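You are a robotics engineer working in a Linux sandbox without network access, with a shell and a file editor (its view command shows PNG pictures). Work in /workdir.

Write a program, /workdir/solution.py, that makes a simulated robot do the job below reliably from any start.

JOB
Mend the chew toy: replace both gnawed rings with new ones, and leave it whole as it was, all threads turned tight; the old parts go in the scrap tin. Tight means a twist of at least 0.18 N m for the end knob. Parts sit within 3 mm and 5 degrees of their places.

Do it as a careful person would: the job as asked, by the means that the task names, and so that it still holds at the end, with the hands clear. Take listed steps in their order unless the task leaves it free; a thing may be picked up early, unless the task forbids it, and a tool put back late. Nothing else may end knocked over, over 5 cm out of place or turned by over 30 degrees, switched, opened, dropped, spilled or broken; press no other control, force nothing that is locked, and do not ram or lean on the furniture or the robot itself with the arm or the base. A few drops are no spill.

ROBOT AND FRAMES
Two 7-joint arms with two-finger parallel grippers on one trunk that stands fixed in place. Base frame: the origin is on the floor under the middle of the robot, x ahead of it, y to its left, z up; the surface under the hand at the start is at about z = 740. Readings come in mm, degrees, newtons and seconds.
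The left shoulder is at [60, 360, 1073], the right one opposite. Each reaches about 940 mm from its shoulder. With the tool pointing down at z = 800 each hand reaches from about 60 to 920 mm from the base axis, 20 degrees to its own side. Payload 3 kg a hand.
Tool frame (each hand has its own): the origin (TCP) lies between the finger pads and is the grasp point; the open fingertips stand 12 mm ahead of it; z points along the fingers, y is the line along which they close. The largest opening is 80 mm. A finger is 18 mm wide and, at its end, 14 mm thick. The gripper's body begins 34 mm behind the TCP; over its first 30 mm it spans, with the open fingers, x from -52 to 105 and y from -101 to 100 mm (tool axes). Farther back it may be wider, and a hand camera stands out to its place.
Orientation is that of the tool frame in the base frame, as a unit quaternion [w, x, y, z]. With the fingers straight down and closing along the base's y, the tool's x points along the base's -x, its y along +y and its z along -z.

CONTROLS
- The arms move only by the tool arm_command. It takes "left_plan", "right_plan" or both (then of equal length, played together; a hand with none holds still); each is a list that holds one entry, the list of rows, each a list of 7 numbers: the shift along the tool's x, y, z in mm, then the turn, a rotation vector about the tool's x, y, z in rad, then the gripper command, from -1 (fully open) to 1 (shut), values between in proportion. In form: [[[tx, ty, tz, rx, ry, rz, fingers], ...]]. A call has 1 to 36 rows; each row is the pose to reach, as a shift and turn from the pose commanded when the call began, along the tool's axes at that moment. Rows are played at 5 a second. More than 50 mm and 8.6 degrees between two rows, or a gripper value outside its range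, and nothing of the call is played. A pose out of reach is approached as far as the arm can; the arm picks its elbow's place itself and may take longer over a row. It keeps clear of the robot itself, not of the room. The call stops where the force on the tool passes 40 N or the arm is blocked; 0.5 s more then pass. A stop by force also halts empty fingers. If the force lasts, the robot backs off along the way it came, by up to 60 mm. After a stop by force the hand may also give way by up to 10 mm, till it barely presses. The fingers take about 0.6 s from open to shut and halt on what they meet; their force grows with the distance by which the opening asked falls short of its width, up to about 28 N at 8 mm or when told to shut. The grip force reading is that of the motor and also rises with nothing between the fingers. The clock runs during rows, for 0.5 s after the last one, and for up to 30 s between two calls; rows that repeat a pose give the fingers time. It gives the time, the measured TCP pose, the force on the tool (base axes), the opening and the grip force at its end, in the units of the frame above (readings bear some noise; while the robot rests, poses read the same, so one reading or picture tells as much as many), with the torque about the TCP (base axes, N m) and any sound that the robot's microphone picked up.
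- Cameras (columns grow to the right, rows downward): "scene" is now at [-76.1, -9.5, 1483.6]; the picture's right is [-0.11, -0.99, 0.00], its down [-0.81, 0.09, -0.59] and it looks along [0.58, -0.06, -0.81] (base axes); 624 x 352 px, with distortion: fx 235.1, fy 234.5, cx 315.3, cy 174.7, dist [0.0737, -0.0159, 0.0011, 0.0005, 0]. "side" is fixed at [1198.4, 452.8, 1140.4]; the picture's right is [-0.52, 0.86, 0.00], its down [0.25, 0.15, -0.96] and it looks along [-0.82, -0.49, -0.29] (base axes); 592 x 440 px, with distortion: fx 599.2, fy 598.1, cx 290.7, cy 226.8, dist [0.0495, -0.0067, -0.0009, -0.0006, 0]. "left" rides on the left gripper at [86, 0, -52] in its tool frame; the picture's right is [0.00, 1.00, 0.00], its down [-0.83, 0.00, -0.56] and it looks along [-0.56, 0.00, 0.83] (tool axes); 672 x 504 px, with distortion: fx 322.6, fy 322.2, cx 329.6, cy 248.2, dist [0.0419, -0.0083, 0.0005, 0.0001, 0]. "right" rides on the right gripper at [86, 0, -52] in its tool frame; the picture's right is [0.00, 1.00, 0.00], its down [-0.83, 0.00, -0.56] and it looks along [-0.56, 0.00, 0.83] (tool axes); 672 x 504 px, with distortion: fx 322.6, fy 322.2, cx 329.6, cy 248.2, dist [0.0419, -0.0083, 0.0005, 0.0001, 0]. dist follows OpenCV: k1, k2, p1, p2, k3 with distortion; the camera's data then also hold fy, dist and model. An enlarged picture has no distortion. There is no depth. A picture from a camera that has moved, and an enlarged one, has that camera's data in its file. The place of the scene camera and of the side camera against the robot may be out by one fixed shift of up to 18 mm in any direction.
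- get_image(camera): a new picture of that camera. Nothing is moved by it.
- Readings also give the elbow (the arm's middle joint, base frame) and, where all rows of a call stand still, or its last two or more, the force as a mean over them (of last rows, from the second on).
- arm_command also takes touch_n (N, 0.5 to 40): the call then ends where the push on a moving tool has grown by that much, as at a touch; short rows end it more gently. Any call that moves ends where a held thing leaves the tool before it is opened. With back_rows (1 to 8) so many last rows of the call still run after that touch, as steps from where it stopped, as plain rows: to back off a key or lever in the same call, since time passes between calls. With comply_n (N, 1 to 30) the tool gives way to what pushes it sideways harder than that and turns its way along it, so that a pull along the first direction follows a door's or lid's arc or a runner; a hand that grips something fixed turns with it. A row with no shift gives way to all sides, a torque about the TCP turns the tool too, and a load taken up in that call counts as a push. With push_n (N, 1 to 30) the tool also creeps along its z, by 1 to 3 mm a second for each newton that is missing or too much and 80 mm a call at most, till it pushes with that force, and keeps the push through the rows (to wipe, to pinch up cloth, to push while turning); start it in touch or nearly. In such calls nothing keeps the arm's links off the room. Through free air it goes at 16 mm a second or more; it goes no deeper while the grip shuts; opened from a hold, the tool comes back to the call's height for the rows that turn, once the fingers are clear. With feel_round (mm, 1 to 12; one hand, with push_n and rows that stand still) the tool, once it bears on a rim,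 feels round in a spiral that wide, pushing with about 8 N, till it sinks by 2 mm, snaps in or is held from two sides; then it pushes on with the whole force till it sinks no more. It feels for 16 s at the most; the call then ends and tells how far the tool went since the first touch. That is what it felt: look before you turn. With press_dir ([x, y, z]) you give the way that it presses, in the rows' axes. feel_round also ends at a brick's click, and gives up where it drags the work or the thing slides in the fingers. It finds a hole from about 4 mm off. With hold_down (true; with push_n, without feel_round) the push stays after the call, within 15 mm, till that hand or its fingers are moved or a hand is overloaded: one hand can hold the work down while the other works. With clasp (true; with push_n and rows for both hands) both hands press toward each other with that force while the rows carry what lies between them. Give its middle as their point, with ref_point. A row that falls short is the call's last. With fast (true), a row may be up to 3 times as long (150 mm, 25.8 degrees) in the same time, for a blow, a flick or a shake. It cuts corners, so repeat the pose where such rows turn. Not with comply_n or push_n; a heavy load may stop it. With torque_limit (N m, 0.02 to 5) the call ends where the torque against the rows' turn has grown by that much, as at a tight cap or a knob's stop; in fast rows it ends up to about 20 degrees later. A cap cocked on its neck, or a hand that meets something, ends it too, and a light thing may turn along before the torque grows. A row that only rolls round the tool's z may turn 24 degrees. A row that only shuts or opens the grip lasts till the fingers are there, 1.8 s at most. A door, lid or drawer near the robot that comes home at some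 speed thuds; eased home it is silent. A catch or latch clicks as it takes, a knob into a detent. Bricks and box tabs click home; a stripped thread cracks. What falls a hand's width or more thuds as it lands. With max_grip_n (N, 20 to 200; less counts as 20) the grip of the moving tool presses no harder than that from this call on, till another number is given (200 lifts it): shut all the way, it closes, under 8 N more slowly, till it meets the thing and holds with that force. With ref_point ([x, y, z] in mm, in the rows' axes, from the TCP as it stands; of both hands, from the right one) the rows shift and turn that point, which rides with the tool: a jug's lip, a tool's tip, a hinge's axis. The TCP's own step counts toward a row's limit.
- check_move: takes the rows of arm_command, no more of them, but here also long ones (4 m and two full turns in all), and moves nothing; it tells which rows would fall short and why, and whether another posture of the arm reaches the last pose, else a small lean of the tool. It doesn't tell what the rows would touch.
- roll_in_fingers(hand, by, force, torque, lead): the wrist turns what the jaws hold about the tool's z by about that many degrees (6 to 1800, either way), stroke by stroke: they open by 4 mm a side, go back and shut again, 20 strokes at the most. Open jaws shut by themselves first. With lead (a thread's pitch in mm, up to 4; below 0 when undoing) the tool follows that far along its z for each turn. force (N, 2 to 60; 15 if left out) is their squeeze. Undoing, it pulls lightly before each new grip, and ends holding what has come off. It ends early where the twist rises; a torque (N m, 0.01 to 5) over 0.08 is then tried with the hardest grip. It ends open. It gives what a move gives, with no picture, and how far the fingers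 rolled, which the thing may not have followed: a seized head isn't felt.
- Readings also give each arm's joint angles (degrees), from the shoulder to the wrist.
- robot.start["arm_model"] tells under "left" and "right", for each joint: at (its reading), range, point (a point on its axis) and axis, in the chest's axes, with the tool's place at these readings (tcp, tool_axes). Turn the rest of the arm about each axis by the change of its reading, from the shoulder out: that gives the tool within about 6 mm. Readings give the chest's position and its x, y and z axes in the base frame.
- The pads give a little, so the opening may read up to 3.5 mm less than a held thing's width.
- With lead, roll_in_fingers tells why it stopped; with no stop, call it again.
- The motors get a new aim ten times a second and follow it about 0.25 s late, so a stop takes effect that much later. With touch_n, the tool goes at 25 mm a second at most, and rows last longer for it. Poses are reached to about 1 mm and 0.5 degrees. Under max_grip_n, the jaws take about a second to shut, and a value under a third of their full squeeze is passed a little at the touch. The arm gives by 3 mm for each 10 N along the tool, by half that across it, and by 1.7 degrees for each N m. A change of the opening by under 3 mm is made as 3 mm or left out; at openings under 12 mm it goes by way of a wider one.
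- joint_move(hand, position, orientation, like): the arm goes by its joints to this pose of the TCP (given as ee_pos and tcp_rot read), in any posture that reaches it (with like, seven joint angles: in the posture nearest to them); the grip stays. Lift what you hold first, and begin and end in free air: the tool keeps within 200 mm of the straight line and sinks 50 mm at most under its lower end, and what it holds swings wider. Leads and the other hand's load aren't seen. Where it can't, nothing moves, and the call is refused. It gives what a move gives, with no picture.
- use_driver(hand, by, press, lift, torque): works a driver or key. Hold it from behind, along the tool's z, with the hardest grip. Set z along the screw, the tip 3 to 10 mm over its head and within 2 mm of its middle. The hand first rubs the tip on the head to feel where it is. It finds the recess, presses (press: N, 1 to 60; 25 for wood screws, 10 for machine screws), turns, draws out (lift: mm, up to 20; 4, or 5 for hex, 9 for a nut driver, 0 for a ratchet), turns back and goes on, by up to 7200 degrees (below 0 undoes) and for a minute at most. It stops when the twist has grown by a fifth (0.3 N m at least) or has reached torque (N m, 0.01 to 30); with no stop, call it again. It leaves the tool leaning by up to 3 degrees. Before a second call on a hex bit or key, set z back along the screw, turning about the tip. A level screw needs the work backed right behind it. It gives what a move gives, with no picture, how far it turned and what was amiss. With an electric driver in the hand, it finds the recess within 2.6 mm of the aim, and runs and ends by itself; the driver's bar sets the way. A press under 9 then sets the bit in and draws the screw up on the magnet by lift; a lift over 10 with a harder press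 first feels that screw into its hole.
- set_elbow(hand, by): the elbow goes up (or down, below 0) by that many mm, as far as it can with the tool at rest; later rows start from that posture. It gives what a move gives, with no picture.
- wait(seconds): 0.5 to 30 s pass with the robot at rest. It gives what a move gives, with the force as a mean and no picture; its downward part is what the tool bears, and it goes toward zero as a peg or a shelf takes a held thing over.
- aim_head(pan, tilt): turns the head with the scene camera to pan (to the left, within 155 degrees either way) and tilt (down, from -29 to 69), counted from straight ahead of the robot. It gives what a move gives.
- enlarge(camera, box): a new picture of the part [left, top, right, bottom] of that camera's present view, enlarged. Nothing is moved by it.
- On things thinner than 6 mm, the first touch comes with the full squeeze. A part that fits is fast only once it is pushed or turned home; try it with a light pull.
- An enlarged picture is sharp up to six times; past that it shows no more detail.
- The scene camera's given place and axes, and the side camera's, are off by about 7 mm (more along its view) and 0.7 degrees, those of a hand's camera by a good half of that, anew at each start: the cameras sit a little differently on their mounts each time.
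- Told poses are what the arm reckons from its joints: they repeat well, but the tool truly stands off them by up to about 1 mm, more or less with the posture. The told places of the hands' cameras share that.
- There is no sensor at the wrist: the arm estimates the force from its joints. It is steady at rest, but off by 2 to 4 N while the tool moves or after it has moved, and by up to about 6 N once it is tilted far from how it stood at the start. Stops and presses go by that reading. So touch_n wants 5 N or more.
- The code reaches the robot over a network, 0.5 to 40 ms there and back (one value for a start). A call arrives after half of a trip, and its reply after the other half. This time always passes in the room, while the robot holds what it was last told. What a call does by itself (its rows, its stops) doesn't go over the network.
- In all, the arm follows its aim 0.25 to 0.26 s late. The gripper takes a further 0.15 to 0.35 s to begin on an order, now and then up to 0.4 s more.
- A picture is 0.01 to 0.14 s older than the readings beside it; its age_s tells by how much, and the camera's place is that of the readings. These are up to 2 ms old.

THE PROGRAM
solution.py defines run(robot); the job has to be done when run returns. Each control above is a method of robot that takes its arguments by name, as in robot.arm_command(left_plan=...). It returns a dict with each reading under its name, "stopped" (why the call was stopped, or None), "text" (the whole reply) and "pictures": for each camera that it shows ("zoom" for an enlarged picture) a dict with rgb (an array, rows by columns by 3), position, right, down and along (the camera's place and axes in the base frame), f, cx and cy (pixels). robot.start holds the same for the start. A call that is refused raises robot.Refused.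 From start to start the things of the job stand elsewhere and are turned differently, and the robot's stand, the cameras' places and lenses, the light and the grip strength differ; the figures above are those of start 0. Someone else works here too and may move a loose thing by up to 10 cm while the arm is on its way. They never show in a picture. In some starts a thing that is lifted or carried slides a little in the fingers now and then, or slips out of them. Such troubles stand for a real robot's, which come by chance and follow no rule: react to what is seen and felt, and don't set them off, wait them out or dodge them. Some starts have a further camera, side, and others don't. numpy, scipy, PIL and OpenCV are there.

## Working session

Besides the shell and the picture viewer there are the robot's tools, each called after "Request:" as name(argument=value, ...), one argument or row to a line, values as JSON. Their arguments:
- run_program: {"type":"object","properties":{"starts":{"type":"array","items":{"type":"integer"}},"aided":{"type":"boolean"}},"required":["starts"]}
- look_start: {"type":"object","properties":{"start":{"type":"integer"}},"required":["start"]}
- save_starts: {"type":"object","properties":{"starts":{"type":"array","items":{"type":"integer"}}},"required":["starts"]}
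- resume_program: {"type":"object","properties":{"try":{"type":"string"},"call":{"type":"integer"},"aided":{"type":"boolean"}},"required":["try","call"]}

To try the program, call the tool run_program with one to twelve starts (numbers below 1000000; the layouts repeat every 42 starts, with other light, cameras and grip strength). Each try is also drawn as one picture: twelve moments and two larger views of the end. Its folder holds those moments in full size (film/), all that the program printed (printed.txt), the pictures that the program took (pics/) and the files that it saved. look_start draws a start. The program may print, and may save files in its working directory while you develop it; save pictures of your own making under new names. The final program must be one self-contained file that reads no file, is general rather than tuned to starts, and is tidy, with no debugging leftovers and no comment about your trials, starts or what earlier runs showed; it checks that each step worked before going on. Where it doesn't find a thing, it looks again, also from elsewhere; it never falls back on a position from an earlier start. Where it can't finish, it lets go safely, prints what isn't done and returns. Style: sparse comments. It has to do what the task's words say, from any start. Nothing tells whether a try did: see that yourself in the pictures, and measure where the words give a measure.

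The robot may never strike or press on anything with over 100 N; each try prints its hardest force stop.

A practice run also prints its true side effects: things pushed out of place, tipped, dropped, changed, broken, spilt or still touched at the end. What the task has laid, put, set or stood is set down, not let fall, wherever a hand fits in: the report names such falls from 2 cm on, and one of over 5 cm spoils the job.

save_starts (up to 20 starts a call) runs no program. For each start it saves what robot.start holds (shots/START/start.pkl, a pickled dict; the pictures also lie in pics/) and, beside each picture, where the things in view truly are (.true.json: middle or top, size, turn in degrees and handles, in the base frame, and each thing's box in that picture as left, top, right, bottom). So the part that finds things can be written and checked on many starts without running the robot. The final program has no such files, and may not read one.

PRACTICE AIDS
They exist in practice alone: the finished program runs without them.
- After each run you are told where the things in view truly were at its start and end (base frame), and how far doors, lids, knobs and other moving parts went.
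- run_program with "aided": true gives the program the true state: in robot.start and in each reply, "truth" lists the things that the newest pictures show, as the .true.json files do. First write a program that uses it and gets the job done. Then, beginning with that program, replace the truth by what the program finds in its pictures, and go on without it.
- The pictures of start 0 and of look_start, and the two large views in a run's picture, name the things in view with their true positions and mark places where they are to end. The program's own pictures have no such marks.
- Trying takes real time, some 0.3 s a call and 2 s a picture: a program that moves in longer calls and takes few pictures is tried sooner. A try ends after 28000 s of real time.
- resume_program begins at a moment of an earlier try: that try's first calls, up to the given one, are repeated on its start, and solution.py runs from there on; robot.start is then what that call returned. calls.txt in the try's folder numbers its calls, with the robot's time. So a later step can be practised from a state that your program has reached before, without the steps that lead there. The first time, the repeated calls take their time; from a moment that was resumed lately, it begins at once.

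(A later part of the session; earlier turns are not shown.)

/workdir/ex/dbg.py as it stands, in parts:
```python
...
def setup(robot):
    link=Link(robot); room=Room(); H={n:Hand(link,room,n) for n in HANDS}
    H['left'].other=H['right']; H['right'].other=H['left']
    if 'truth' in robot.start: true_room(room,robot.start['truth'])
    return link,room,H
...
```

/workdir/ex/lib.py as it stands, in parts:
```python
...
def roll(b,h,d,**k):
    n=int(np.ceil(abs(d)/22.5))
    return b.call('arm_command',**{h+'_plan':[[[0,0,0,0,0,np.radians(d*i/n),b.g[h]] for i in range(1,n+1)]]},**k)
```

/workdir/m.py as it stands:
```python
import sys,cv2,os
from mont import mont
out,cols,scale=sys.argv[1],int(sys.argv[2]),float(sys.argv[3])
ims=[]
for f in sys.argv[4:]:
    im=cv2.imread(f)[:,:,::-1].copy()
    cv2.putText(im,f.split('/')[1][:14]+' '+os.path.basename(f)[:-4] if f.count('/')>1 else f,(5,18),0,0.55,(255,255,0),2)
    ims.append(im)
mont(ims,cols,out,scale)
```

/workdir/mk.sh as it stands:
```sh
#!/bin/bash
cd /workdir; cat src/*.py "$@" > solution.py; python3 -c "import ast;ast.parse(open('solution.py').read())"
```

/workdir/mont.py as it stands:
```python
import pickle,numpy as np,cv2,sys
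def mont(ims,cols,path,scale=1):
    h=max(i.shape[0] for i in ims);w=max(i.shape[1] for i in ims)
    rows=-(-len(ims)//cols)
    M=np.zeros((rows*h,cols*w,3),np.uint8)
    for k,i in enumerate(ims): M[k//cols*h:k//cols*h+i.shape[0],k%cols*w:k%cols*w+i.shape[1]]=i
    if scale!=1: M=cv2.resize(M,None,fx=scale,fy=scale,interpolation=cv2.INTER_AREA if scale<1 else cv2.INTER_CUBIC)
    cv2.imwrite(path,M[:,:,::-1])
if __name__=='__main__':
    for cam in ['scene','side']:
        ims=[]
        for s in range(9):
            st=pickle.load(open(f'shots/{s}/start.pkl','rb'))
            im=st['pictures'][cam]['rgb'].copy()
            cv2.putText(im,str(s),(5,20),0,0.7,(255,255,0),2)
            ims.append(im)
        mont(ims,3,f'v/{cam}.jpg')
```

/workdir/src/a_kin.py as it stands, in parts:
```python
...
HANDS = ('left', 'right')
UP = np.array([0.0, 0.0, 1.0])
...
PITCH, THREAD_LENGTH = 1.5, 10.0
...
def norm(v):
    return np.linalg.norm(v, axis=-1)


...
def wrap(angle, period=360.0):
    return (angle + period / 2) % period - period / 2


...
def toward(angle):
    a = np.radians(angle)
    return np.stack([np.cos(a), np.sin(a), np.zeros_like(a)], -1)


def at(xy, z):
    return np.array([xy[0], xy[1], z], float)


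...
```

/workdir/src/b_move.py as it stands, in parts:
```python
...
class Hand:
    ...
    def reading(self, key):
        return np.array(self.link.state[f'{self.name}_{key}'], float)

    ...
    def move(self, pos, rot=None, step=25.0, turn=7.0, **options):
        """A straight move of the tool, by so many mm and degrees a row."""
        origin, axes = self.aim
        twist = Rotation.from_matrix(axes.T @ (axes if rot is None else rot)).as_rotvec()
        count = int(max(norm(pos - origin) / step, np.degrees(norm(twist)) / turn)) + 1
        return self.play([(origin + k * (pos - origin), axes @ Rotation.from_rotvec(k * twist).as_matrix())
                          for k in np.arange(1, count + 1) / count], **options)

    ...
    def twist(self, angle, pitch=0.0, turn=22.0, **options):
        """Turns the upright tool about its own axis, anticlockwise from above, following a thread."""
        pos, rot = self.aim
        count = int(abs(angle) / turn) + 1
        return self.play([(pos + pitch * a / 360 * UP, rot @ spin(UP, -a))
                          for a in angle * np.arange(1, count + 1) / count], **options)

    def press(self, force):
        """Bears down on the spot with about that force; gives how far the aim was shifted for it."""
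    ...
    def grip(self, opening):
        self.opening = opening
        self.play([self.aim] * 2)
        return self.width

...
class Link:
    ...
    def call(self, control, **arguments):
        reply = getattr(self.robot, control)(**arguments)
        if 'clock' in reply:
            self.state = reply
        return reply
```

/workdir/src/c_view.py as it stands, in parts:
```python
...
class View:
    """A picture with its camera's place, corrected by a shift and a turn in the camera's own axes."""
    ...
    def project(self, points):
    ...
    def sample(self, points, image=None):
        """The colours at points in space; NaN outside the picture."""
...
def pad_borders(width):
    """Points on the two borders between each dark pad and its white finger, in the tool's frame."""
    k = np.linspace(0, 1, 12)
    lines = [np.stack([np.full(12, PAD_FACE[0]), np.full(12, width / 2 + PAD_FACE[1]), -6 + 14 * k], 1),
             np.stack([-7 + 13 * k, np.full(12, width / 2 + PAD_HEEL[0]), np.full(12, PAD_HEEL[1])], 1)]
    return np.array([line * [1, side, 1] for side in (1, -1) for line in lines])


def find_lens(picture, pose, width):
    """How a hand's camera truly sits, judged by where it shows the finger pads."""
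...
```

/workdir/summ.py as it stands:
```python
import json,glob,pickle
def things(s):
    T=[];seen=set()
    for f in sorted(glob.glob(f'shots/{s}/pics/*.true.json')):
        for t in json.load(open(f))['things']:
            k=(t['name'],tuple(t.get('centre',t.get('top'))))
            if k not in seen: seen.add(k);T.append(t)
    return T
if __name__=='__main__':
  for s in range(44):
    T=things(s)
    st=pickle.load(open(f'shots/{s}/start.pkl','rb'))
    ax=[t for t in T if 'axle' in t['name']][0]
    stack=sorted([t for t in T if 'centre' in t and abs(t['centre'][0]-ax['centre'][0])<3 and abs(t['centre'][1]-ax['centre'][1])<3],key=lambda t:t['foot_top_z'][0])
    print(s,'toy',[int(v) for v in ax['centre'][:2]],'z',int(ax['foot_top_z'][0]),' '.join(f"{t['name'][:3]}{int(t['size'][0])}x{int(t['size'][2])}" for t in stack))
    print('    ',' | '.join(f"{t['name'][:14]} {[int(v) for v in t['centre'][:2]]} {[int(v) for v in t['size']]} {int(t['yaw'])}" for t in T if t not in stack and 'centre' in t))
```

Request:
resume_program(
  try="024_start4",
  call=120,
  aided=true,
)

```text
start 4: the program ran to its end; ended at 163 s after 29 calls; force stops 0; side effects: ct end is still touched; picture: runs/029_start4/film.png
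truly, at the start (base frame, mm): chew toy axle middle [549.0, -120.0, 797.0], turned -124.0 degrees; nub ring middle [549.0, -120.0, 777.0], turned -124.0 degrees; new treat ring middle [661.0, -172.0, 747.0], turned 7.0 degrees; spacer ring middle [549.0, -120.0, 805.0], turned -124.0 degrees; new treat ring middle [723.0, -37.0, 747.0], turned -137.0 degrees; nub ring middle [549.0, -120.0, 833.0], turned -124.0 degrees; end knob middle [549.0, -120.0, 855.0], turned -124.0 degrees; gnawed ring middle [549.0, -120.0, 791.0], turned -124.0 degrees; gnawed ring middle [549.0, -120.0, 819.0], turned -124.0 degrees; scrap top [321.0, -79.0, 744.0], turned 179.0 degrees; leaflet middle [483.0, -402.0, 873.0], turned -175.0 degrees; scrap tin middle [321.0, -79.0, 751.0], turned 179.0 degrees
truly, at the end (base frame, mm): chew toy axle middle [549.0, -119.0, 797.0], turned -110.0 degrees; nub ring middle [550.0, -119.0, 777.0], turned -110.0 degrees; new treat ring middle [661.0, -172.0, 747.0], turned 7.0 degrees; spacer ring middle [550.0, -119.0, 805.0], turned -110.0 degrees; new treat ring middle [723.0, -37.0, 747.0], turned -137.0 degrees; nub ring middle [550.0, -119.0, 833.0], turned -110.0 degrees; end knob middle [552.0, -122.0, 869.0], turned 145.0 degrees; gnawed ring middle [550.0, -119.0, 791.0], turned -110.0 degrees; gnawed ring middle [550.0, -119.0, 819.0], turned -110.0 degrees; scrap top [321.0, -79.0, 744.0], turned 179.0 degrees; scrap tin middle [321.0, -79.0, 751.0], turned 179.0 degrees; leaflet middle [483.0, -402.0, 873.0], turned -175.0 degrees
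0 1 w 56.9 F [-3.   0.8 18.2] -0.07 p [ 549.5 -120.5  866.2] [([549.0, -120.0, 797.0], 0, -112.0), ([549.0, -120.0, 865.0], 0, -119.0)]
tw0 3 w 56.9 F [-1.2  0.4 17.2] -0.17 p [ 549.6 -120.1  864.5] [([549.0, -120.0, 797.0], 0, -111.0), ([549.0, -120.0, 865.0], 0, -97.0)]
tw1 5 w 56.9 F [-2.5  1.4 15.4] -0.16 p [ 549.8 -120.2  864.5] [([549.0, -120.0, 797.0], 0, -111.0), ([550.0, -120.0, 865.0], 0, -75.0)]
tw2 7 w 56.9 F [ 0.6 -1.3 13. ] -0.21 p [ 549.3 -120.   864.6] [([549.0, -120.0, 797.0], 0, -111.0), ([549.0, -120.0, 865.0], 0, -53.0)]
tw3 9 w 56.9 F [-0.6 -0.8 13.1] -0.21 p [ 549.4 -119.7  864.6] [([549.0, -120.0, 797.0], 0, -111.0), ([549.0, -119.0, 865.0], 0, -31.0)]
tw4 11 w 56.9 F [-2.  -0.8 14.5] 0.05 p [ 549.6 -119.6  864.6] [([549.0, -120.0, 797.0], 0, -110.0), ([549.0, -119.0, 865.0], 0, -9.0)]
tw5 13 w 56.9 F [ 0.8 -0.5 13.7] -0.27 p [ 549.6 -119.7  864.5] [([549.0, -120.0, 797.0], 0, -110.0), ([549.0, -119.0, 865.0], 0, 13.0)]
tw6 15 w 56.9 F [-1.1  0.3 13.6] -0.24 p [ 549.5 -119.8  864.5] [([549.0, -120.0, 797.0], 0, -110.0), ([549.0, -119.0, 865.0], 0, 35.0)]
tw7 17 w 56.9 F [-0.6 -0.3 15.8] -0.09 p [ 549.3 -119.8  864.4] [([549.0, -120.0, 797.0], 0, -110.0), ([549.0, -119.0, 865.0], 0, 57.0)]
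tw8 19 w 56.9 F [-0.8 -0.1 11.5] -0.08 p [ 549.4 -119.8  864.4] [([550.0, -120.0, 797.0], 0, -110.0), ([549.0, -119.0, 865.0], 0, 79.0)]
tw9 21 w 56.9 F [-2.8  1.8 13.9] -0.23 p [ 549.9 -120.   864.4] [([550.0, -120.0, 797.0], 0, -110.0), ([550.0, -120.0, 865.0], 0, 101.0)]
tw10 23 w 56.9 F [-0.8 -0.8 13. ] -0.16 p [ 549.8 -119.6  864.4] [([550.0, -120.0, 797.0], 0, -110.0), ([550.0, -119.0, 865.0], 0, 123.0)]
tw11 25 w 56.9 F [-0.6  1.4 12.5] -0.11 p [ 549.7 -119.9  864.3] [([550.0, -120.0, 797.0], 0, -109.0), ([550.0, -120.0, 865.0], 0, 145.0)]
unbend 27 w 56.9 F [-1.4  0.1 -0.2] -0.02 p [ 548.9 -119.6  867.3] [([549.0, -119.0, 797.0], 0, -110.0), ([549.0, -119.0, 868.0], 0, 145.0)]
66 29 w 65.7 F [-0.9  1.  -0.6] -0.09 p [ 548.8 -119.3  866.7] [([549.0, -119.0, 797.0], 0, -110.0), ([552.0, -122.0, 869.0], 3, 145.0)]
```

```bash
cd /workdir && for s in 1 3 5 6 7; do echo $s; grep -B4 -m1 'move ring "nub 2"' runs/024_start$s/log.txt | cut -c1-170; done; cat > ex/e13.py <<'EOF'
def run(robot):
    link,room,H=setup(robot); h=H['left']
    def rep(tag):
        r=link.call('get_image',camera='left')
        k=[t for t in r['truth'] if ('knob' in t['name'] or 'axle' in t['name']) and 'centre' in t]
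        p,R=h.pose
        print(tag,link.n,'w',h.width,'F',h.reading('contact_force'),h.link.state['left_ft_torque'][2],'p',p,[(t['centre'],t['tilt'],t['yaw']) for t in k])
    h.opening=0
    rep('0')
    bend=h.press(12); rep('pressed')
    for i in range(4):
        h.twist(3,PITCH,turn=23); rep(f'tw{i}')
    h.twist(250,PITCH); rep('tw')
    h.move(h.aim[0]-bend,step=5); rep('unbend')
    h.grip(66); rep('66')
EOF
./mk.sh ex/dbg.py ex/e13.py
```

```text
1
      grip 129 left 0.0 56.8 42.8
      twist 134 4.0 T [0.13, -0.15, 0.04] F [-1.9  0.4 16.7] p [657.4   0.3 865.9] aim [655.4   1.6 856.4] 
      twist 135 266.0 T [0.17, 0.33, 0.03] F [ 2.   0.2 13.8] p [657.3   0.9 865.9] aim [655.4   1.6 857.5] 
       chew t [657, 0, 797] y164 t0 | end kn [657, 1, 872] y62 t0
== move ring "nub 2" to the table 145 182.3
3
      grip 114 left 0.0 56.6 35.1
      twist 119 4.0 T [0.02, 0.06, -0.09] F [-3.5 -1.2 18.4] p [580.7  87.2 866. ] aim [579.1  88.5 857.4] 
      twist 120 266.0 T [-0.11, 0.18, -0.11] F [ 3.  -0.1 15.1] p [581.4  88.2 866. ] aim [579.1  88.5 858.5] 
       chew t [580, 88, 797] y-126 t0 | end kn [580, 87, 871] y126 t1
== move ring "nub 2" to the table 131 165.8
5
      grip 128 left 0.0 56.3 37.0
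      twist 131 4.0 T [0.14, -0.13, -0.07] F [-3.4  0.3 13.2] p [544.3 115.8 865.6] aim [543.8 116.3 859. ] 
      twist 132 266.0 T [0.46, -0.16, -0.05] F [-4.6  0.  11.8] p [545.2 115.3 865.8] aim [543.8 116.3 860.1] 
       chew t [545, 116, 797] y-147 t0 | end kn [544, 117, 872] y102 t0
== move ring "nub 2" to the table 142 178.6
6
      grip 133 left 0.0 56.1 33.2
      twist 138 4.0 T [0.16, 0.47, -0.09] F [-2.9  2.8 16.6] p [743.4  89.  865.6] aim [741.7  90.1 855.2] 
      twist 139 266.0 T [0.06, 0.42, -0.02] F [ 0.3  5.2 14.9] p [743.9  90.1 865.8] aim [741.7  90.1 856.3] 
       chew t [744, 90, 797] y-98 t0 | end kn [743, 89, 872] y157 t0
== move ring "nub 2" to the table 150 186.8
7
      grip 119 left 0.0 56.0 38.5
      twist 124 4.0 T [-0.01, -0.08, 0.06] F [-2.1  0.5 17. ] p [775.6 242.  865.2] aim [773.5 242.1 855.2] 
      twist 125 266.0 T [0.24, 0.12, -0.15] F [-1.4 -0.2 16.7] p [775.6 241.1 866.3] aim [773.5 242.1 856.3] 
       chew t [775, 241, 797] y-178 t0 | end kn [775, 241, 870] y79 t0
== move ring "nub 2" to the table 136 169.9
```

Request:
resume_program(
  try="024_start4",
  call=115,
  aided=true,
)

```text
start 4: the program ran to its end; ended at 158 s after 18 calls; force stops 0; side effects: none; picture: runs/030_start4/film.png
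truly, at the start (base frame, mm): chew toy axle middle [549.0, -120.0, 797.0], turned -124.0 degrees; nub ring middle [549.0, -120.0, 777.0], turned -124.0 degrees; new treat ring middle [661.0, -172.0, 747.0], turned 7.0 degrees; spacer ring middle [549.0, -120.0, 805.0], turned -124.0 degrees; new treat ring middle [723.0, -37.0, 747.0], turned -137.0 degrees; nub ring middle [549.0, -120.0, 833.0], turned -124.0 degrees; end knob middle [549.0, -120.0, 855.0], turned -124.0 degrees; gnawed ring middle [549.0, -120.0, 791.0], turned -124.0 degrees; gnawed ring middle [549.0, -120.0, 819.0], turned -124.0 degrees; scrap top [321.0, -79.0, 744.0], turned 179.0 degrees; leaflet middle [483.0, -402.0, 873.0], turned -175.0 degrees; scrap tin middle [321.0, -79.0, 751.0], turned 179.0 degrees
truly, at the end (base frame, mm): chew toy axle middle [549.0, -120.0, 797.0], turned -111.0 degrees; nub ring middle [549.0, -119.0, 777.0], turned -111.0 degrees; new treat ring middle [661.0, -172.0, 747.0], turned 7.0 degrees; spacer ring middle [549.0, -119.0, 805.0], turned -111.0 degrees; new treat ring middle [723.0, -37.0, 747.0], turned -137.0 degrees; nub ring middle [549.0, -119.0, 833.0], turned -111.0 degrees; end knob middle [549.0, -120.0, 865.0], turned 139.0 degrees; gnawed ring middle [549.0, -119.0, 791.0], turned -111.0 degrees; gnawed ring middle [549.0, -119.0, 819.0], turned -111.0 degrees; scrap top [321.0, -79.0, 744.0], turned 179.0 degrees; scrap tin middle [321.0, -79.0, 751.0], turned 179.0 degrees; leaflet middle [483.0, -402.0, 873.0], turned -175.0 degrees
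0 1 w 56.9 F [-0.4 -0.4  1.7] -0.2 p [ 549.  -120.   866.4] [([549.0, -120.0, 797.0], 0, -112.0), ([549.0, -120.0, 865.0], 0, -123.0)]
pressed 4 w 56.9 F [-2.9  1.  12.9] -0.24 p [ 549.2 -120.4  866.3] [([549.0, -120.0, 797.0], 0, -112.0), ([549.0, -120.0, 865.0], 0, -123.0)]
tw0 6 w 56.9 F [-1.6  1.  11.5] -0.18 p [ 549.2 -120.6  866.1] [([549.0, -120.0, 797.0], 0, -112.0), ([549.0, -120.0, 865.0], 0, -120.0)]
tw1 8 w 56.9 F [-2.5  2.3 12.4] 0.08 p [ 549.2 -120.8  866.1] [([549.0, -120.0, 797.0], 0, -111.0), ([549.0, -120.0, 865.0], 0, -117.0)]
tw2 10 w 56.9 F [-4.4  2.1 12.6] -0.04 p [ 549.3 -120.9  866.1] [([549.0, -120.0, 797.0], 0, -111.0), ([549.0, -120.0, 865.0], 0, -114.0)]
tw3 12 w 56.9 F [-2.3  1.8 12.2] -0.11 p [ 549.4 -120.9  866.1] [([549.0, -120.0, 797.0], 0, -111.0), ([549.0, -120.0, 865.0], 0, -111.0)]
tw 14 w 56.9 F [-1.5 -0.2  9.2] -0.07 p [ 549.4 -120.8  866. ] [([549.0, -120.0, 797.0], 0, -111.0), ([549.0, -120.0, 865.0], 0, 139.0)]
unbend 16 w 56.9 F [-0.4 -0.4  0.6] -0.31 p [ 548.7 -119.7  866.6] [([549.0, -120.0, 797.0], 0, -111.0), ([549.0, -119.0, 865.0], 0, 139.0)]
66 18 w 65.9 F [-0.5 -0.1  1.5] -0.31 p [ 548.8 -119.9  866.9] [([549.0, -120.0, 797.0], 0, -111.0), ([549.0, -120.0, 865.0], 0, 139.0)]
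```

```bash
cd /workdir
python3 m.py v/a.jpg 4 0.6 runs/024_start{1,3,5,7}/pics/{006,007,008,009,010,011}_left.png 2>/dev/null || (for s in 1 3 5 7; do ls runs/024_start$s/pics/*_left.png | sed -n 2,4p; done > /tmp/l; python3 m.py v/a.jpg 3 0.75 $(cat /tmp/l))
```

```text
(no output)
```

View /workdir/v/a.jpg

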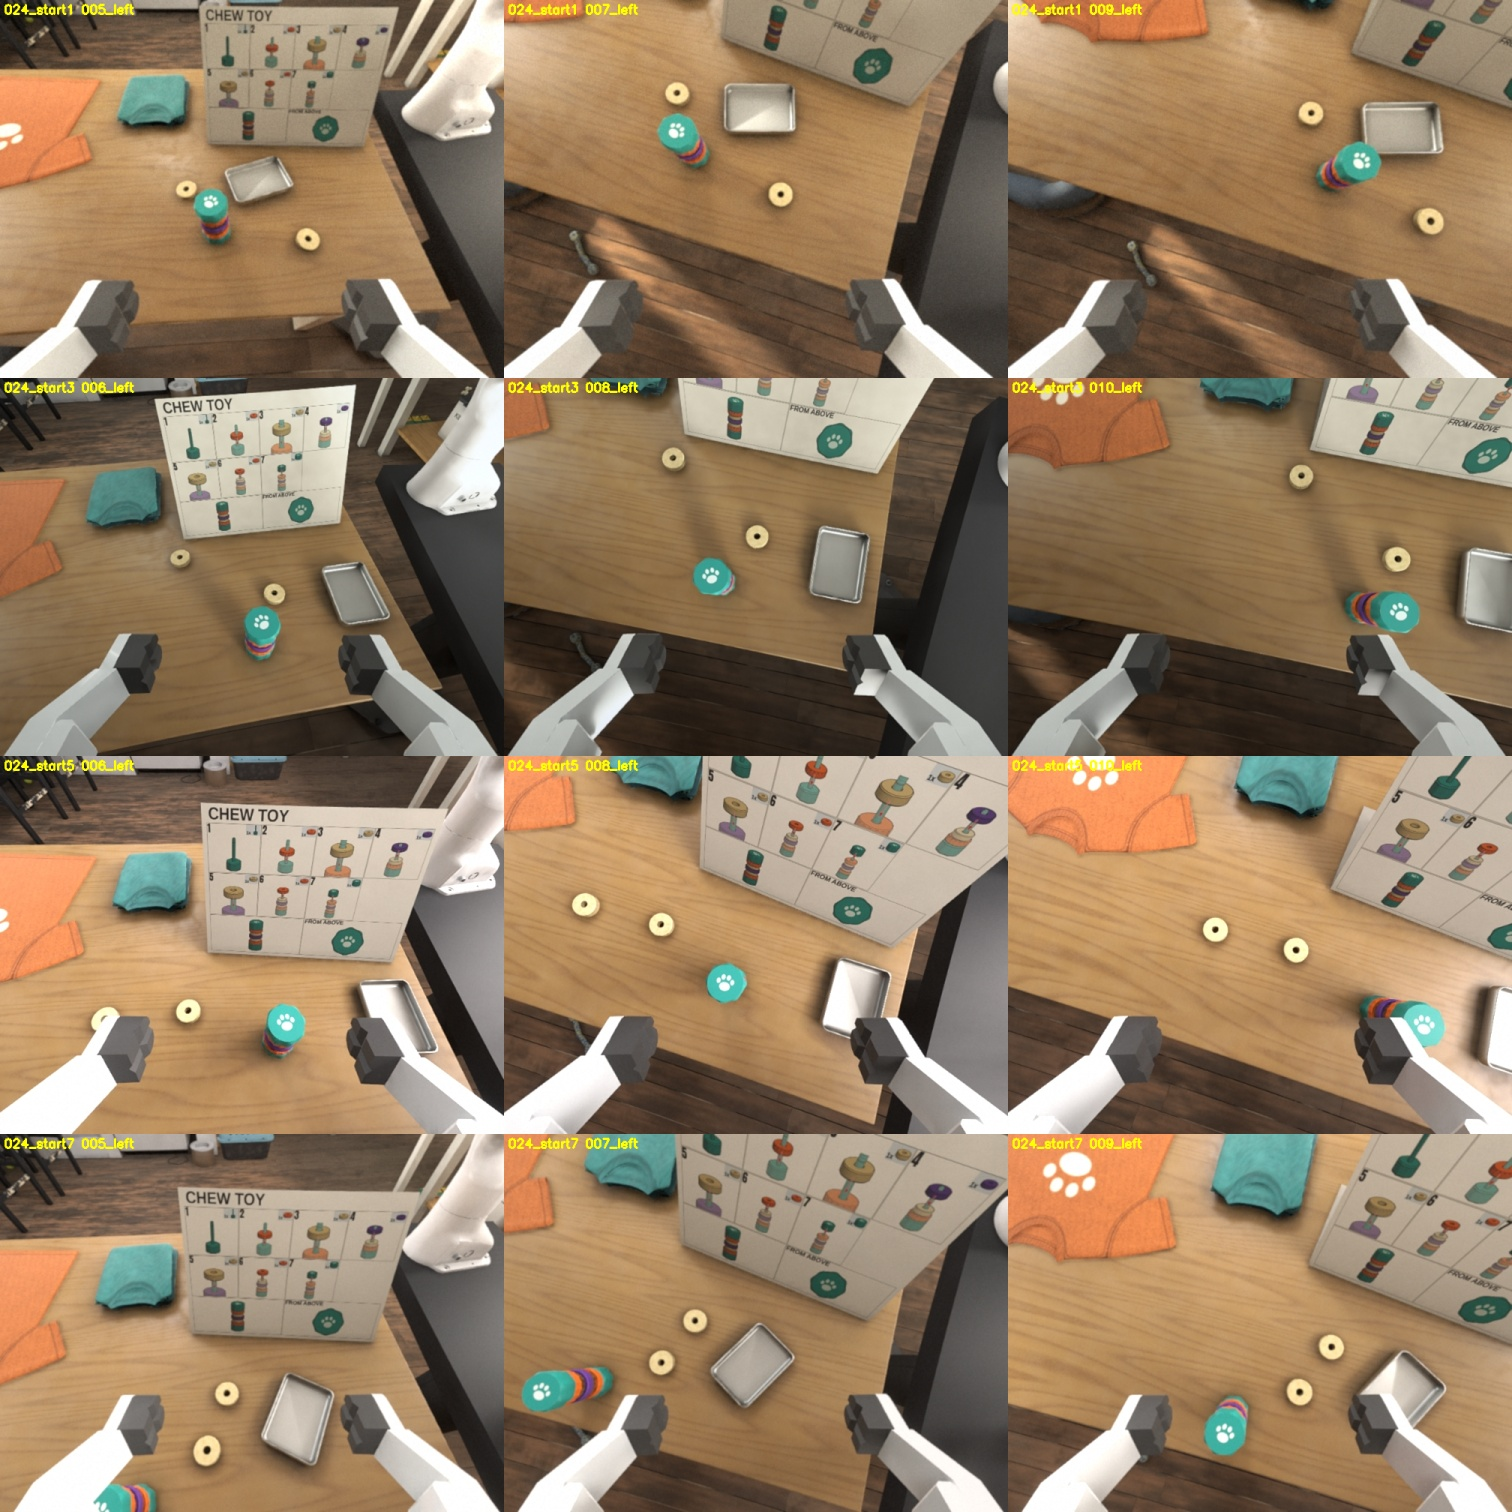

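```bash
cd /workdir && cat > data.py <<'EOF'
"""loads pictures with truth: exec(open('data.py').read())"""
import json,glob,os,pickle,time,sys
for f in sorted(glob.glob('src/*.py')): exec(open(f).read())
np.set_printoptions(precision=2, suppress=True, linewidth=220)
def pic(f):
    p=json.load(open(f[:-4]+'.json')); p['rgb']=cv2.imread(f)[:,:,::-1].copy(); return p
def looks(pattern,labels=None):
    for d in sorted(glob.glob(pattern)):
        if not os.path.exists(d+'/looks.json'): continue
        L=json.load(open(d+'/looks.json'))
        F=sorted([f for f in glob.glob(d+'/pics/*.png') if ('left' in f or 'right' in f) and '/000_' not in f],key=lambda f:int(os.path.basename(f).split('_')[0]))
        for l,f in zip(L,F):
            if labels is None or l['label'] in labels:
                l['file']=f; l['run']=d[5:]; l['pose']=(np.array(l['pos']),np.array(l['rot'])); yield l
def view_of(l): return View(pic(l['file']),np.array(l['lens']))
def show(ims,cols=3,scale=0.7,out='v/a.jpg'):
    from mont import mont
    mont([np.clip(i,0,255).astype(np.uint8) for i in ims],cols,out,scale)
def dots(im,px,col=(255,0,0),r=1):
    for p in np.reshape(px,(-1,2)):
        if np.isfinite(p).all(): cv2.circle(im,(int(round(p[0]*8)),int(round(p[1]*8))),r*8,col,-1,cv2.LINE_AA,3)
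def text(im,s,y=18): cv2.putText(im,s,(5,y),0,0.6,(255,255,0),2)
EOF
cat runs/024_start1/pics/005_left.json | head -c 700; python3 - <<'EOF'
exec(open('data.py').read())
from collections import Counter
L=list(looks('runs/*'))
print(Counter(l['label'] for l in L), Counter(l['run'] for l in L))
ims=[]
for l in L:
    if l['run']=='024_start3' and l['label'] not in('survey',):
        im=pic(l['file'])['rgb']; text(im,l['label']+' '+l['file'][-12:]); ims.append(im)
print(len(ims)); show(ims[:48],7,0.42)
EOF
```

```text
{"position": [599.8, 215.8, 1229.9], "right": [-1.0, 0.0022, 0.0023], "down": [0.0006, 0.8316, -0.5554], "along": [-0.0032, -0.5554, -0.8316], "f": 322.6, "cx": 329.6, "cy": 248.2, "fy": 322.2, "dist": [0.0419, -0.0083, 0.0005, 0.0001, 0], "model": "radial", "age_s": 0.026}Counter({'axle': 102, 'knob': 84, 'held': 42, 'spot': 28, 'survey': 24, 'free': 20, 'tin': 14, 'fingers': 8, 'fail': 3}) Counter({'021_start0': 63, '024_start3': 51, '024_start1': 50, '024_start7': 50, '024_start6': 41, '018_start0': 34, '024_start5': 23, '024_start4': 13})
48
```

View /workdir/v/a.jpg

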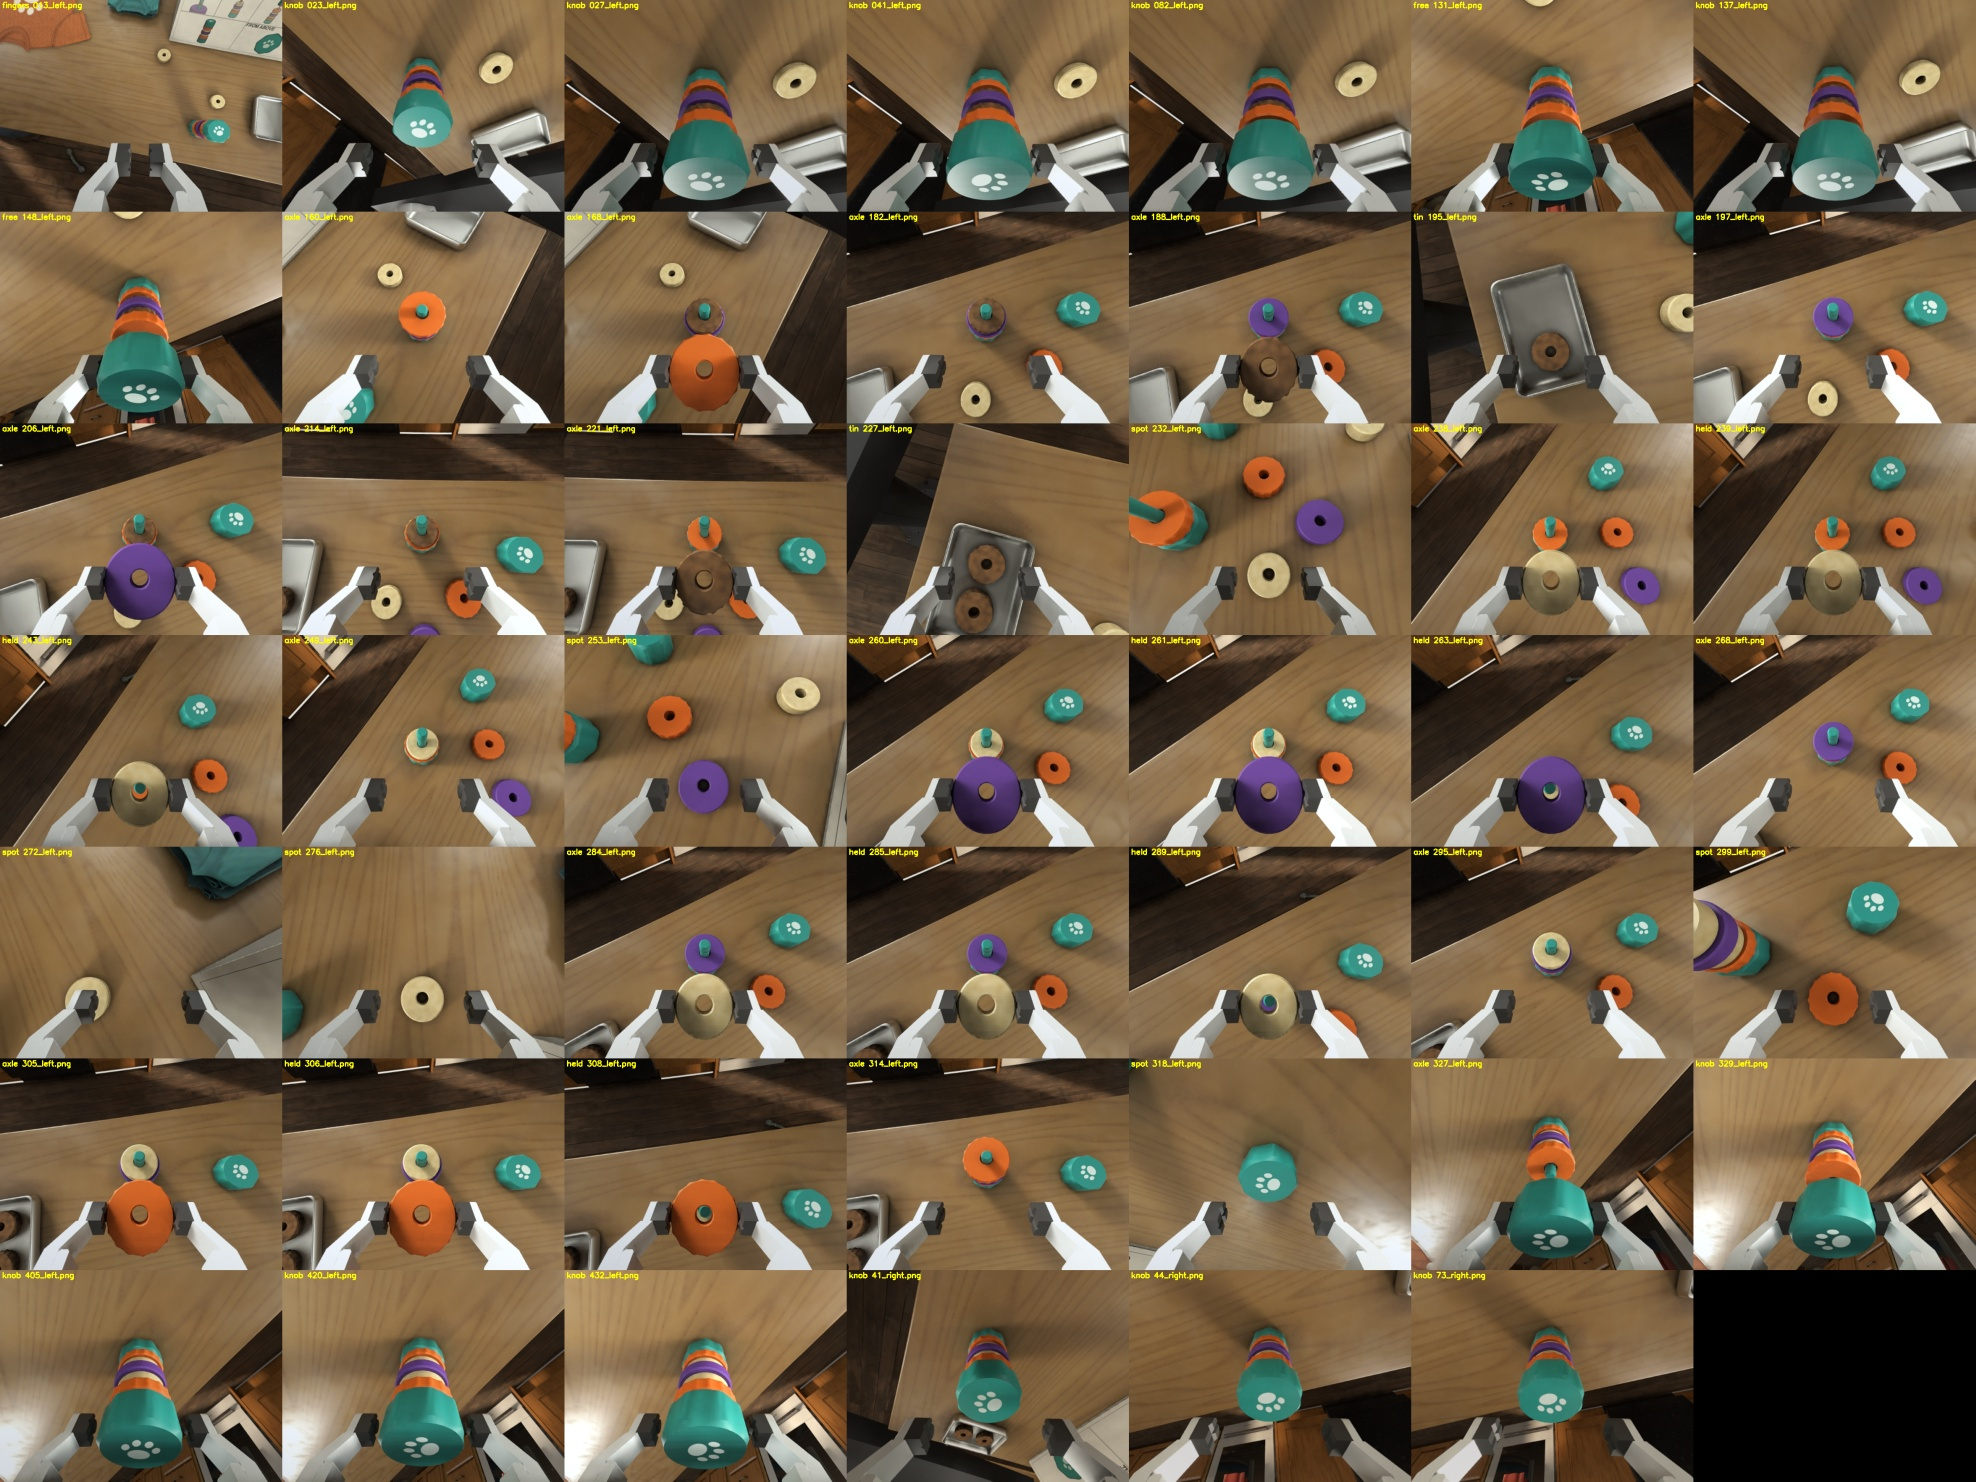

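```bash
cd /workdir && cat > /tmp/c.py <<'EOF'
exec(open('data.py').read())
S={k:[] for k in ('nub','new','spacer','gnawed','end','wood','held')}
a=np.arange(0,360,30.)
for l in looks('runs/02[14]*',('survey','spot','axle','tin','knob')):
    v=view_of(l); T=l['truth']
    for t in T:
        k=t['name'].split()[0]
        if k not in S or t.get('tilt',0)>5: continue
        c=np.array(t['centre'])
        if any(u is not t and 'axle' not in u['name'] and norm(np.array(u['centre'][:2])-c[:2])<30 and u['centre'][2]>c[2] for u in T): continue
        top=c+UP*(15 if k=='end' else 7)
        px=v.project(top)
        held=norm(c-l['pose'][0])<20
        if not(20<px[0]<650 and 20<px[1]<(330 if abs(px[0]-330)>50 else 480)): continue
        col=np.nanmedian(v.sample(top+(22 if k=='end' else 16)*toward(a)),0)
        S['held' if held and k=='new' else k].append(col)
        if k=='new' and not held and c[2]<750: S['wood']+=list(v.sample(c-7*UP+45*toward(a[::3])))
im=np.full((900,1800,3),255,np.uint8)
cols=dict(nub=(255,100,0),new=(200,200,0),spacer=(150,0,200),gnawed=(90,40,0),end=(0,170,170),wood=(120,120,120),held=(0,200,0))
for k in ['wood']+[k for k in S if k!='wood']:
    c=np.array(S[k]); c=c[np.isfinite(c).all(1)]
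    hsv=cv2.cvtColor(c[None].astype(np.float32)/255,cv2.COLOR_RGB2HSV)[0]
    print(k,len(c),'H',np.percentile(hsv[:,0],[1,10,50,90,99]),'S',np.percentile(hsv[:,1],[1,10,50,90,99]),'V',np.percentile(hsv[:,2],[1,10,50,90,99]))
    dots(im,np.stack([hsv[:,0]*12,900-hsv[:,1]*900],1)[hsv[:,0]<70],cols[k],3)
    dots(im,np.stack([900+hsv[:,0]*12,900-hsv[:,2]*890],1)[hsv[:,0]<70],cols[k],3)
show([im],1,0.7)
EOF
python3 /tmp/c.py
```

```text
wood 527 H [ 27.47  29.25  32.01  34.58 131.33] S [0.31 0.43 0.48 0.53 0.55] V [0.36 0.54 0.64 0.74 0.81]
nub 56 H [19.04 20.24 21.41 23.02 23.55] S [0.72 0.75 0.81 0.83 0.84] V [0.59 0.67 0.87 1.   1.  ]
new 155 H [36.4  37.23 43.47 49.35 59.64] S [0.23 0.29 0.34 0.38 0.39] V [0.63 0.78 0.95 1.   1.  ]
spacer 53 H [148.85 264.95 269.4  275.26 275.55] S [0.49 0.5  0.51 0.53 0.54] V [0.33 0.41 0.58 0.65 0.69]
gnawed 89 H [24.82 26.12 27.47 29.56 34.51] S [0.46 0.49 0.55 0.58 0.59] V [0.27 0.39 0.52 0.59 0.65]
end 138 H [159.97 163.1  170.22 172.43 181.71] S [0.18 0.21 0.59 0.64 0.67] V [0.28 0.36 0.59 0.71 0.78]
held 10 H [36.95 37.04 41.25 43.99 44.42] S [0.35 0.36 0.38 0.4  0.41] V [0.45 0.49 0.61 0.79 0.85]
```

View /workdir/v/a.jpg

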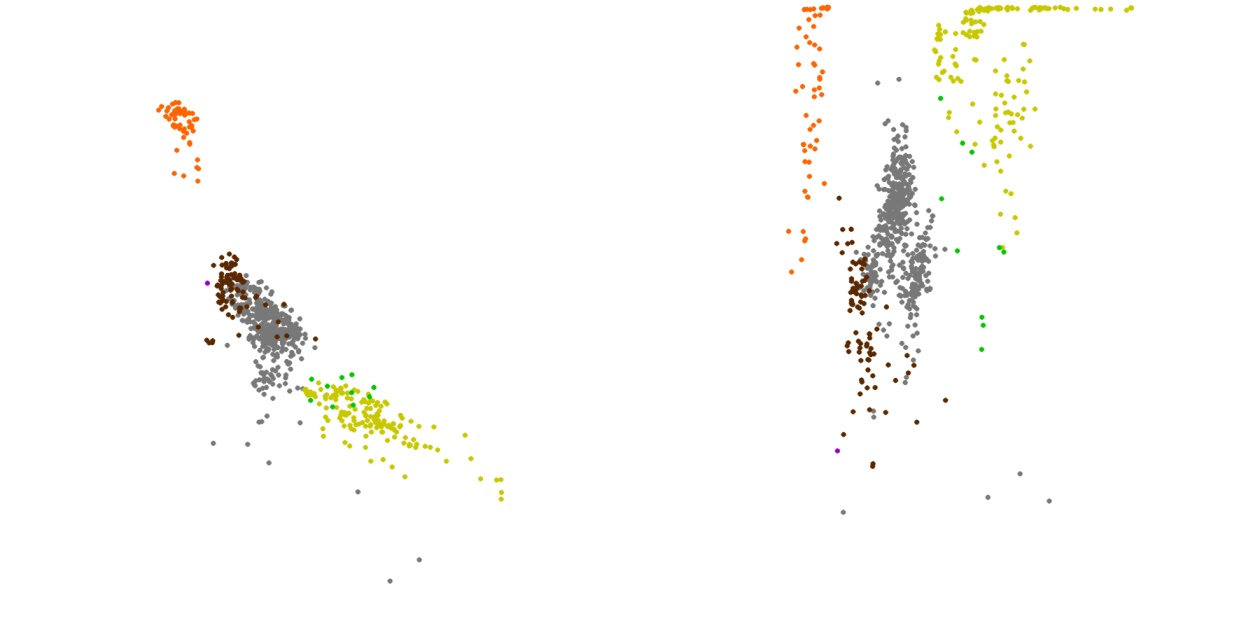

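```bash
cd /workdir && cat > /tmp/c.py <<'EOF'
exec(open('data.py').read())
for run in sorted(glob.glob('runs/02[14]*')):
    seen=[];last=None
    for l in looks(run):
        for t in l['truth']:
            if ('new' in t['name'] or 'tin' in t['name']) and t['centre'][2]<753:
                c=np.array(t['centre'])
                if not any(norm(c-s[0])<4 for s in seen):
                    seen.append([c,l['n']]); print(run,l['n'],l['label'],t['name'],c,'tcp',l['pose'][0].round())
                for s in seen:
                    if norm(c-s[0])<4: s[1]=l['n']
    print('   last seen',[(s[0][:2].tolist(),s[1]) for s in seen])
EOF
python3 /tmp/c.py | grep -A1 -v survey | cut -c1-200; grep -n "treat 2" -A3 runs/024_start3/log.txt | cut -c1-200 | head
```

```text
   last seen [([554.0, -93.0], 209), ([761.0, 0.0], 247), ([374.0, 48.0], 460)]
runs/024_start1 4 survey new treat ring [468.  21. 747.] tcp [ 600.  200. 1130.]
--
runs/024_start1 18 knob scrap tin [ 565. -129.  751.] tcp [657.   1. 902.]
   last seen [([468.0, 21.0], 227), ([734.0, -103.0], 277), ([565.0, -129.0], 485)]
runs/024_start3 5 survey new treat ring [544. -23. 747.] tcp [ 600.  200. 1130.]
--
runs/024_start3 236 spot new treat ring [787. -66. 747.] tcp [ 766. -119.  801.]
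   last seen [([544.0, -23.0], 198), ([768.0, -120.0], 232), ([373.0, -25.0], 426), ([787.0, -66.0], 239)]
runs/024_start4 5 survey new treat ring [ 661. -172.  747.] tcp [ 600.  200. 1130.]
--
runs/024_start4 18 knob scrap tin [321. -79. 751.] tcp [ 549. -120.  902.]
   last seen [([661.0, -172.0], 143), ([723.0, -37.0], 143), ([321.0, -79.0], 143)]
runs/024_start5 5 survey new treat ring [717.  61. 747.] tcp [ 600.  200. 1129.]
--
   last seen [([717.0, 61.0], 229), ([873.0, 77.0], 229), ([316.0, 66.0], 229)]
runs/024_start6 5 survey new treat ring [615.  -5. 747.] tcp [ 600.  200. 1130.]
--
   last seen [([615.0, -5.0], 218), ([801.0, 197.0], 263), ([457.0, 73.0], 302)]
runs/024_start7 4 survey new treat ring [641.  69. 747.] tcp [ 600.  200. 1130.]
--
   last seen [([641.0, 69.0], 213), ([672.0, 167.0], 259), ([503.0, 110.0], 467)]
88:== move ring "treat 2" to the axle 232 293.5
89:spot 236 treat 2 [ 768. -120.] [787.0, -66.0, 747.0] 0
90:spot 239 treat 2 [787. -66.] [787.0, -66.0, 747.0] 0
91-      grip 244 left 42.0 43.8 6.1
92-axle 247 [580.0, 89.0, 797.0] -126.0
93-       nub ri [581, 89, 777] y-126 t0 | new tr [581, 89, 791] y176 t0 | spacer [581, 89, 805] y-116 t0 | new tr [561, 37, 874] y127 t1 | nub ri [662, 4, 747] y74 t0 | end kn [741, 87, 755] y120 t0 
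94:held treat 2 [ 0.1 -0.4  0.2] 1
95:held treat 2 [ 0.1 -0.6  0. ] 1
96-axle 257 [580.0, 89.0, 797.0] -126.0
97-       nub ri [581, 89, 777] y-126 t0 | new tr [581, 89, 791] y176 t0 | spacer [581, 89, 805] y-116 t0 | new tr [580, 89, 819] y127 t0 | nub ri [662, 4, 747] y74 t0 | end kn [741, 87, 755] y120 t0 
```

```bash
cd /workdir && cat > /tmp/c.py <<'EOF'
exec(open('data.py').read())
from summ import things
rows=[]
for s in range(44):
    st=pickle.load(open(f'shots/{s}/start.pkl','rb')); T=things(s)
    lf=[t for t in T if t['name']=='leaflet'][0]; yaw=wrap(lf['yaw']+180); foot=at((np.array(lf['centre'])+96.5*toward(yaw+90)),740)
    for h in HANDS:
        p=np.array(st[h+'_ee_pos']); R=Rotation.from_quat(np.roll(st[h+'_tcp_rot'],-1)).as_matrix()
        lens=find_lens(st['pictures'][h],(p,R),80)[0]; v=View(st['pictures'][h],lens)
        b=pad_borders(80)[[0,2]].reshape(-1,3); sg=np.sign(b[:,1:2])*[0,1,0]
        pad=np.median(np.concatenate([v.sample(p+(b-k*sg)@R.T) for k in (3,4,5)]),0); fin=np.median(v.sample(p+(b+1.8*sg)@R.T),0)
        pts=np.array([foot+u*toward(yaw)+w*toward(yaw+90) for u in range(-100,400,20) for w in range(50,280,20)])
        w=v.sample(pts); w=w[np.isfinite(w).all(1)]
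        w=w[(w[:,0]>w[:,2]*1.4)]
        if len(w)<40: continue
        rows.append([pad,fin,np.median(w,0)])
A=np.array(rows); print(len(A))
def hs(c): return cv2.cvtColor(c[None].astype(np.float32)/255,cv2.COLOR_RGB2HSV)[0]
q=[0,10,50,90,100]
print('pad',np.percentile(A[:,0],q,axis=0).T,'fin',np.percentile(A[:,1],q,axis=0).T)
print('raw',np.percentile(hs(A[:,2]),q,axis=0).T)
print('padwb',np.percentile(hs(A[:,2]/A[:,0]*A[:,0].mean(1,keepdims=True)),q,axis=0).T)
ok=A[:,1].max(1)<250; print(ok.mean())
print('finwb',np.percentile(hs((A[:,2]/A[:,1]*A[:,1].mean(1,keepdims=True))[ok]),q,axis=0).T)
EOF
python3 /tmp/c.py
```

```text
88
pad [[ 52.49  65.99  83.08 101.71 134.45]
 [ 50.36  63.    80.34  99.1  131.74]
 [ 48.95  60.63  76.93  97.9  130.59]] fin [[174.29 211.82 243.23 254.88 255.  ]
 [174.62 212.83 240.33 254.83 255.  ]
 [167.9  204.86 239.96 254.82 255.  ]]
raw [[26.73 30.54 32.43 34.58 37.69]
 [ 0.33  0.41  0.48  0.54  0.64]
 [ 0.4   0.48  0.6   0.73  0.94]]
padwb [[31.17 32.18 33.73 35.06 38.15]
 [ 0.31  0.36  0.45  0.49  0.5 ]
 [ 0.37  0.46  0.58  0.7   0.84]]
0.5340909090909091
finwb [[29.59 30.47 31.94 33.73 34.43]
 [ 0.35  0.4   0.49  0.53  0.55]
 [ 0.39  0.46  0.57  0.67  0.73]]
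```

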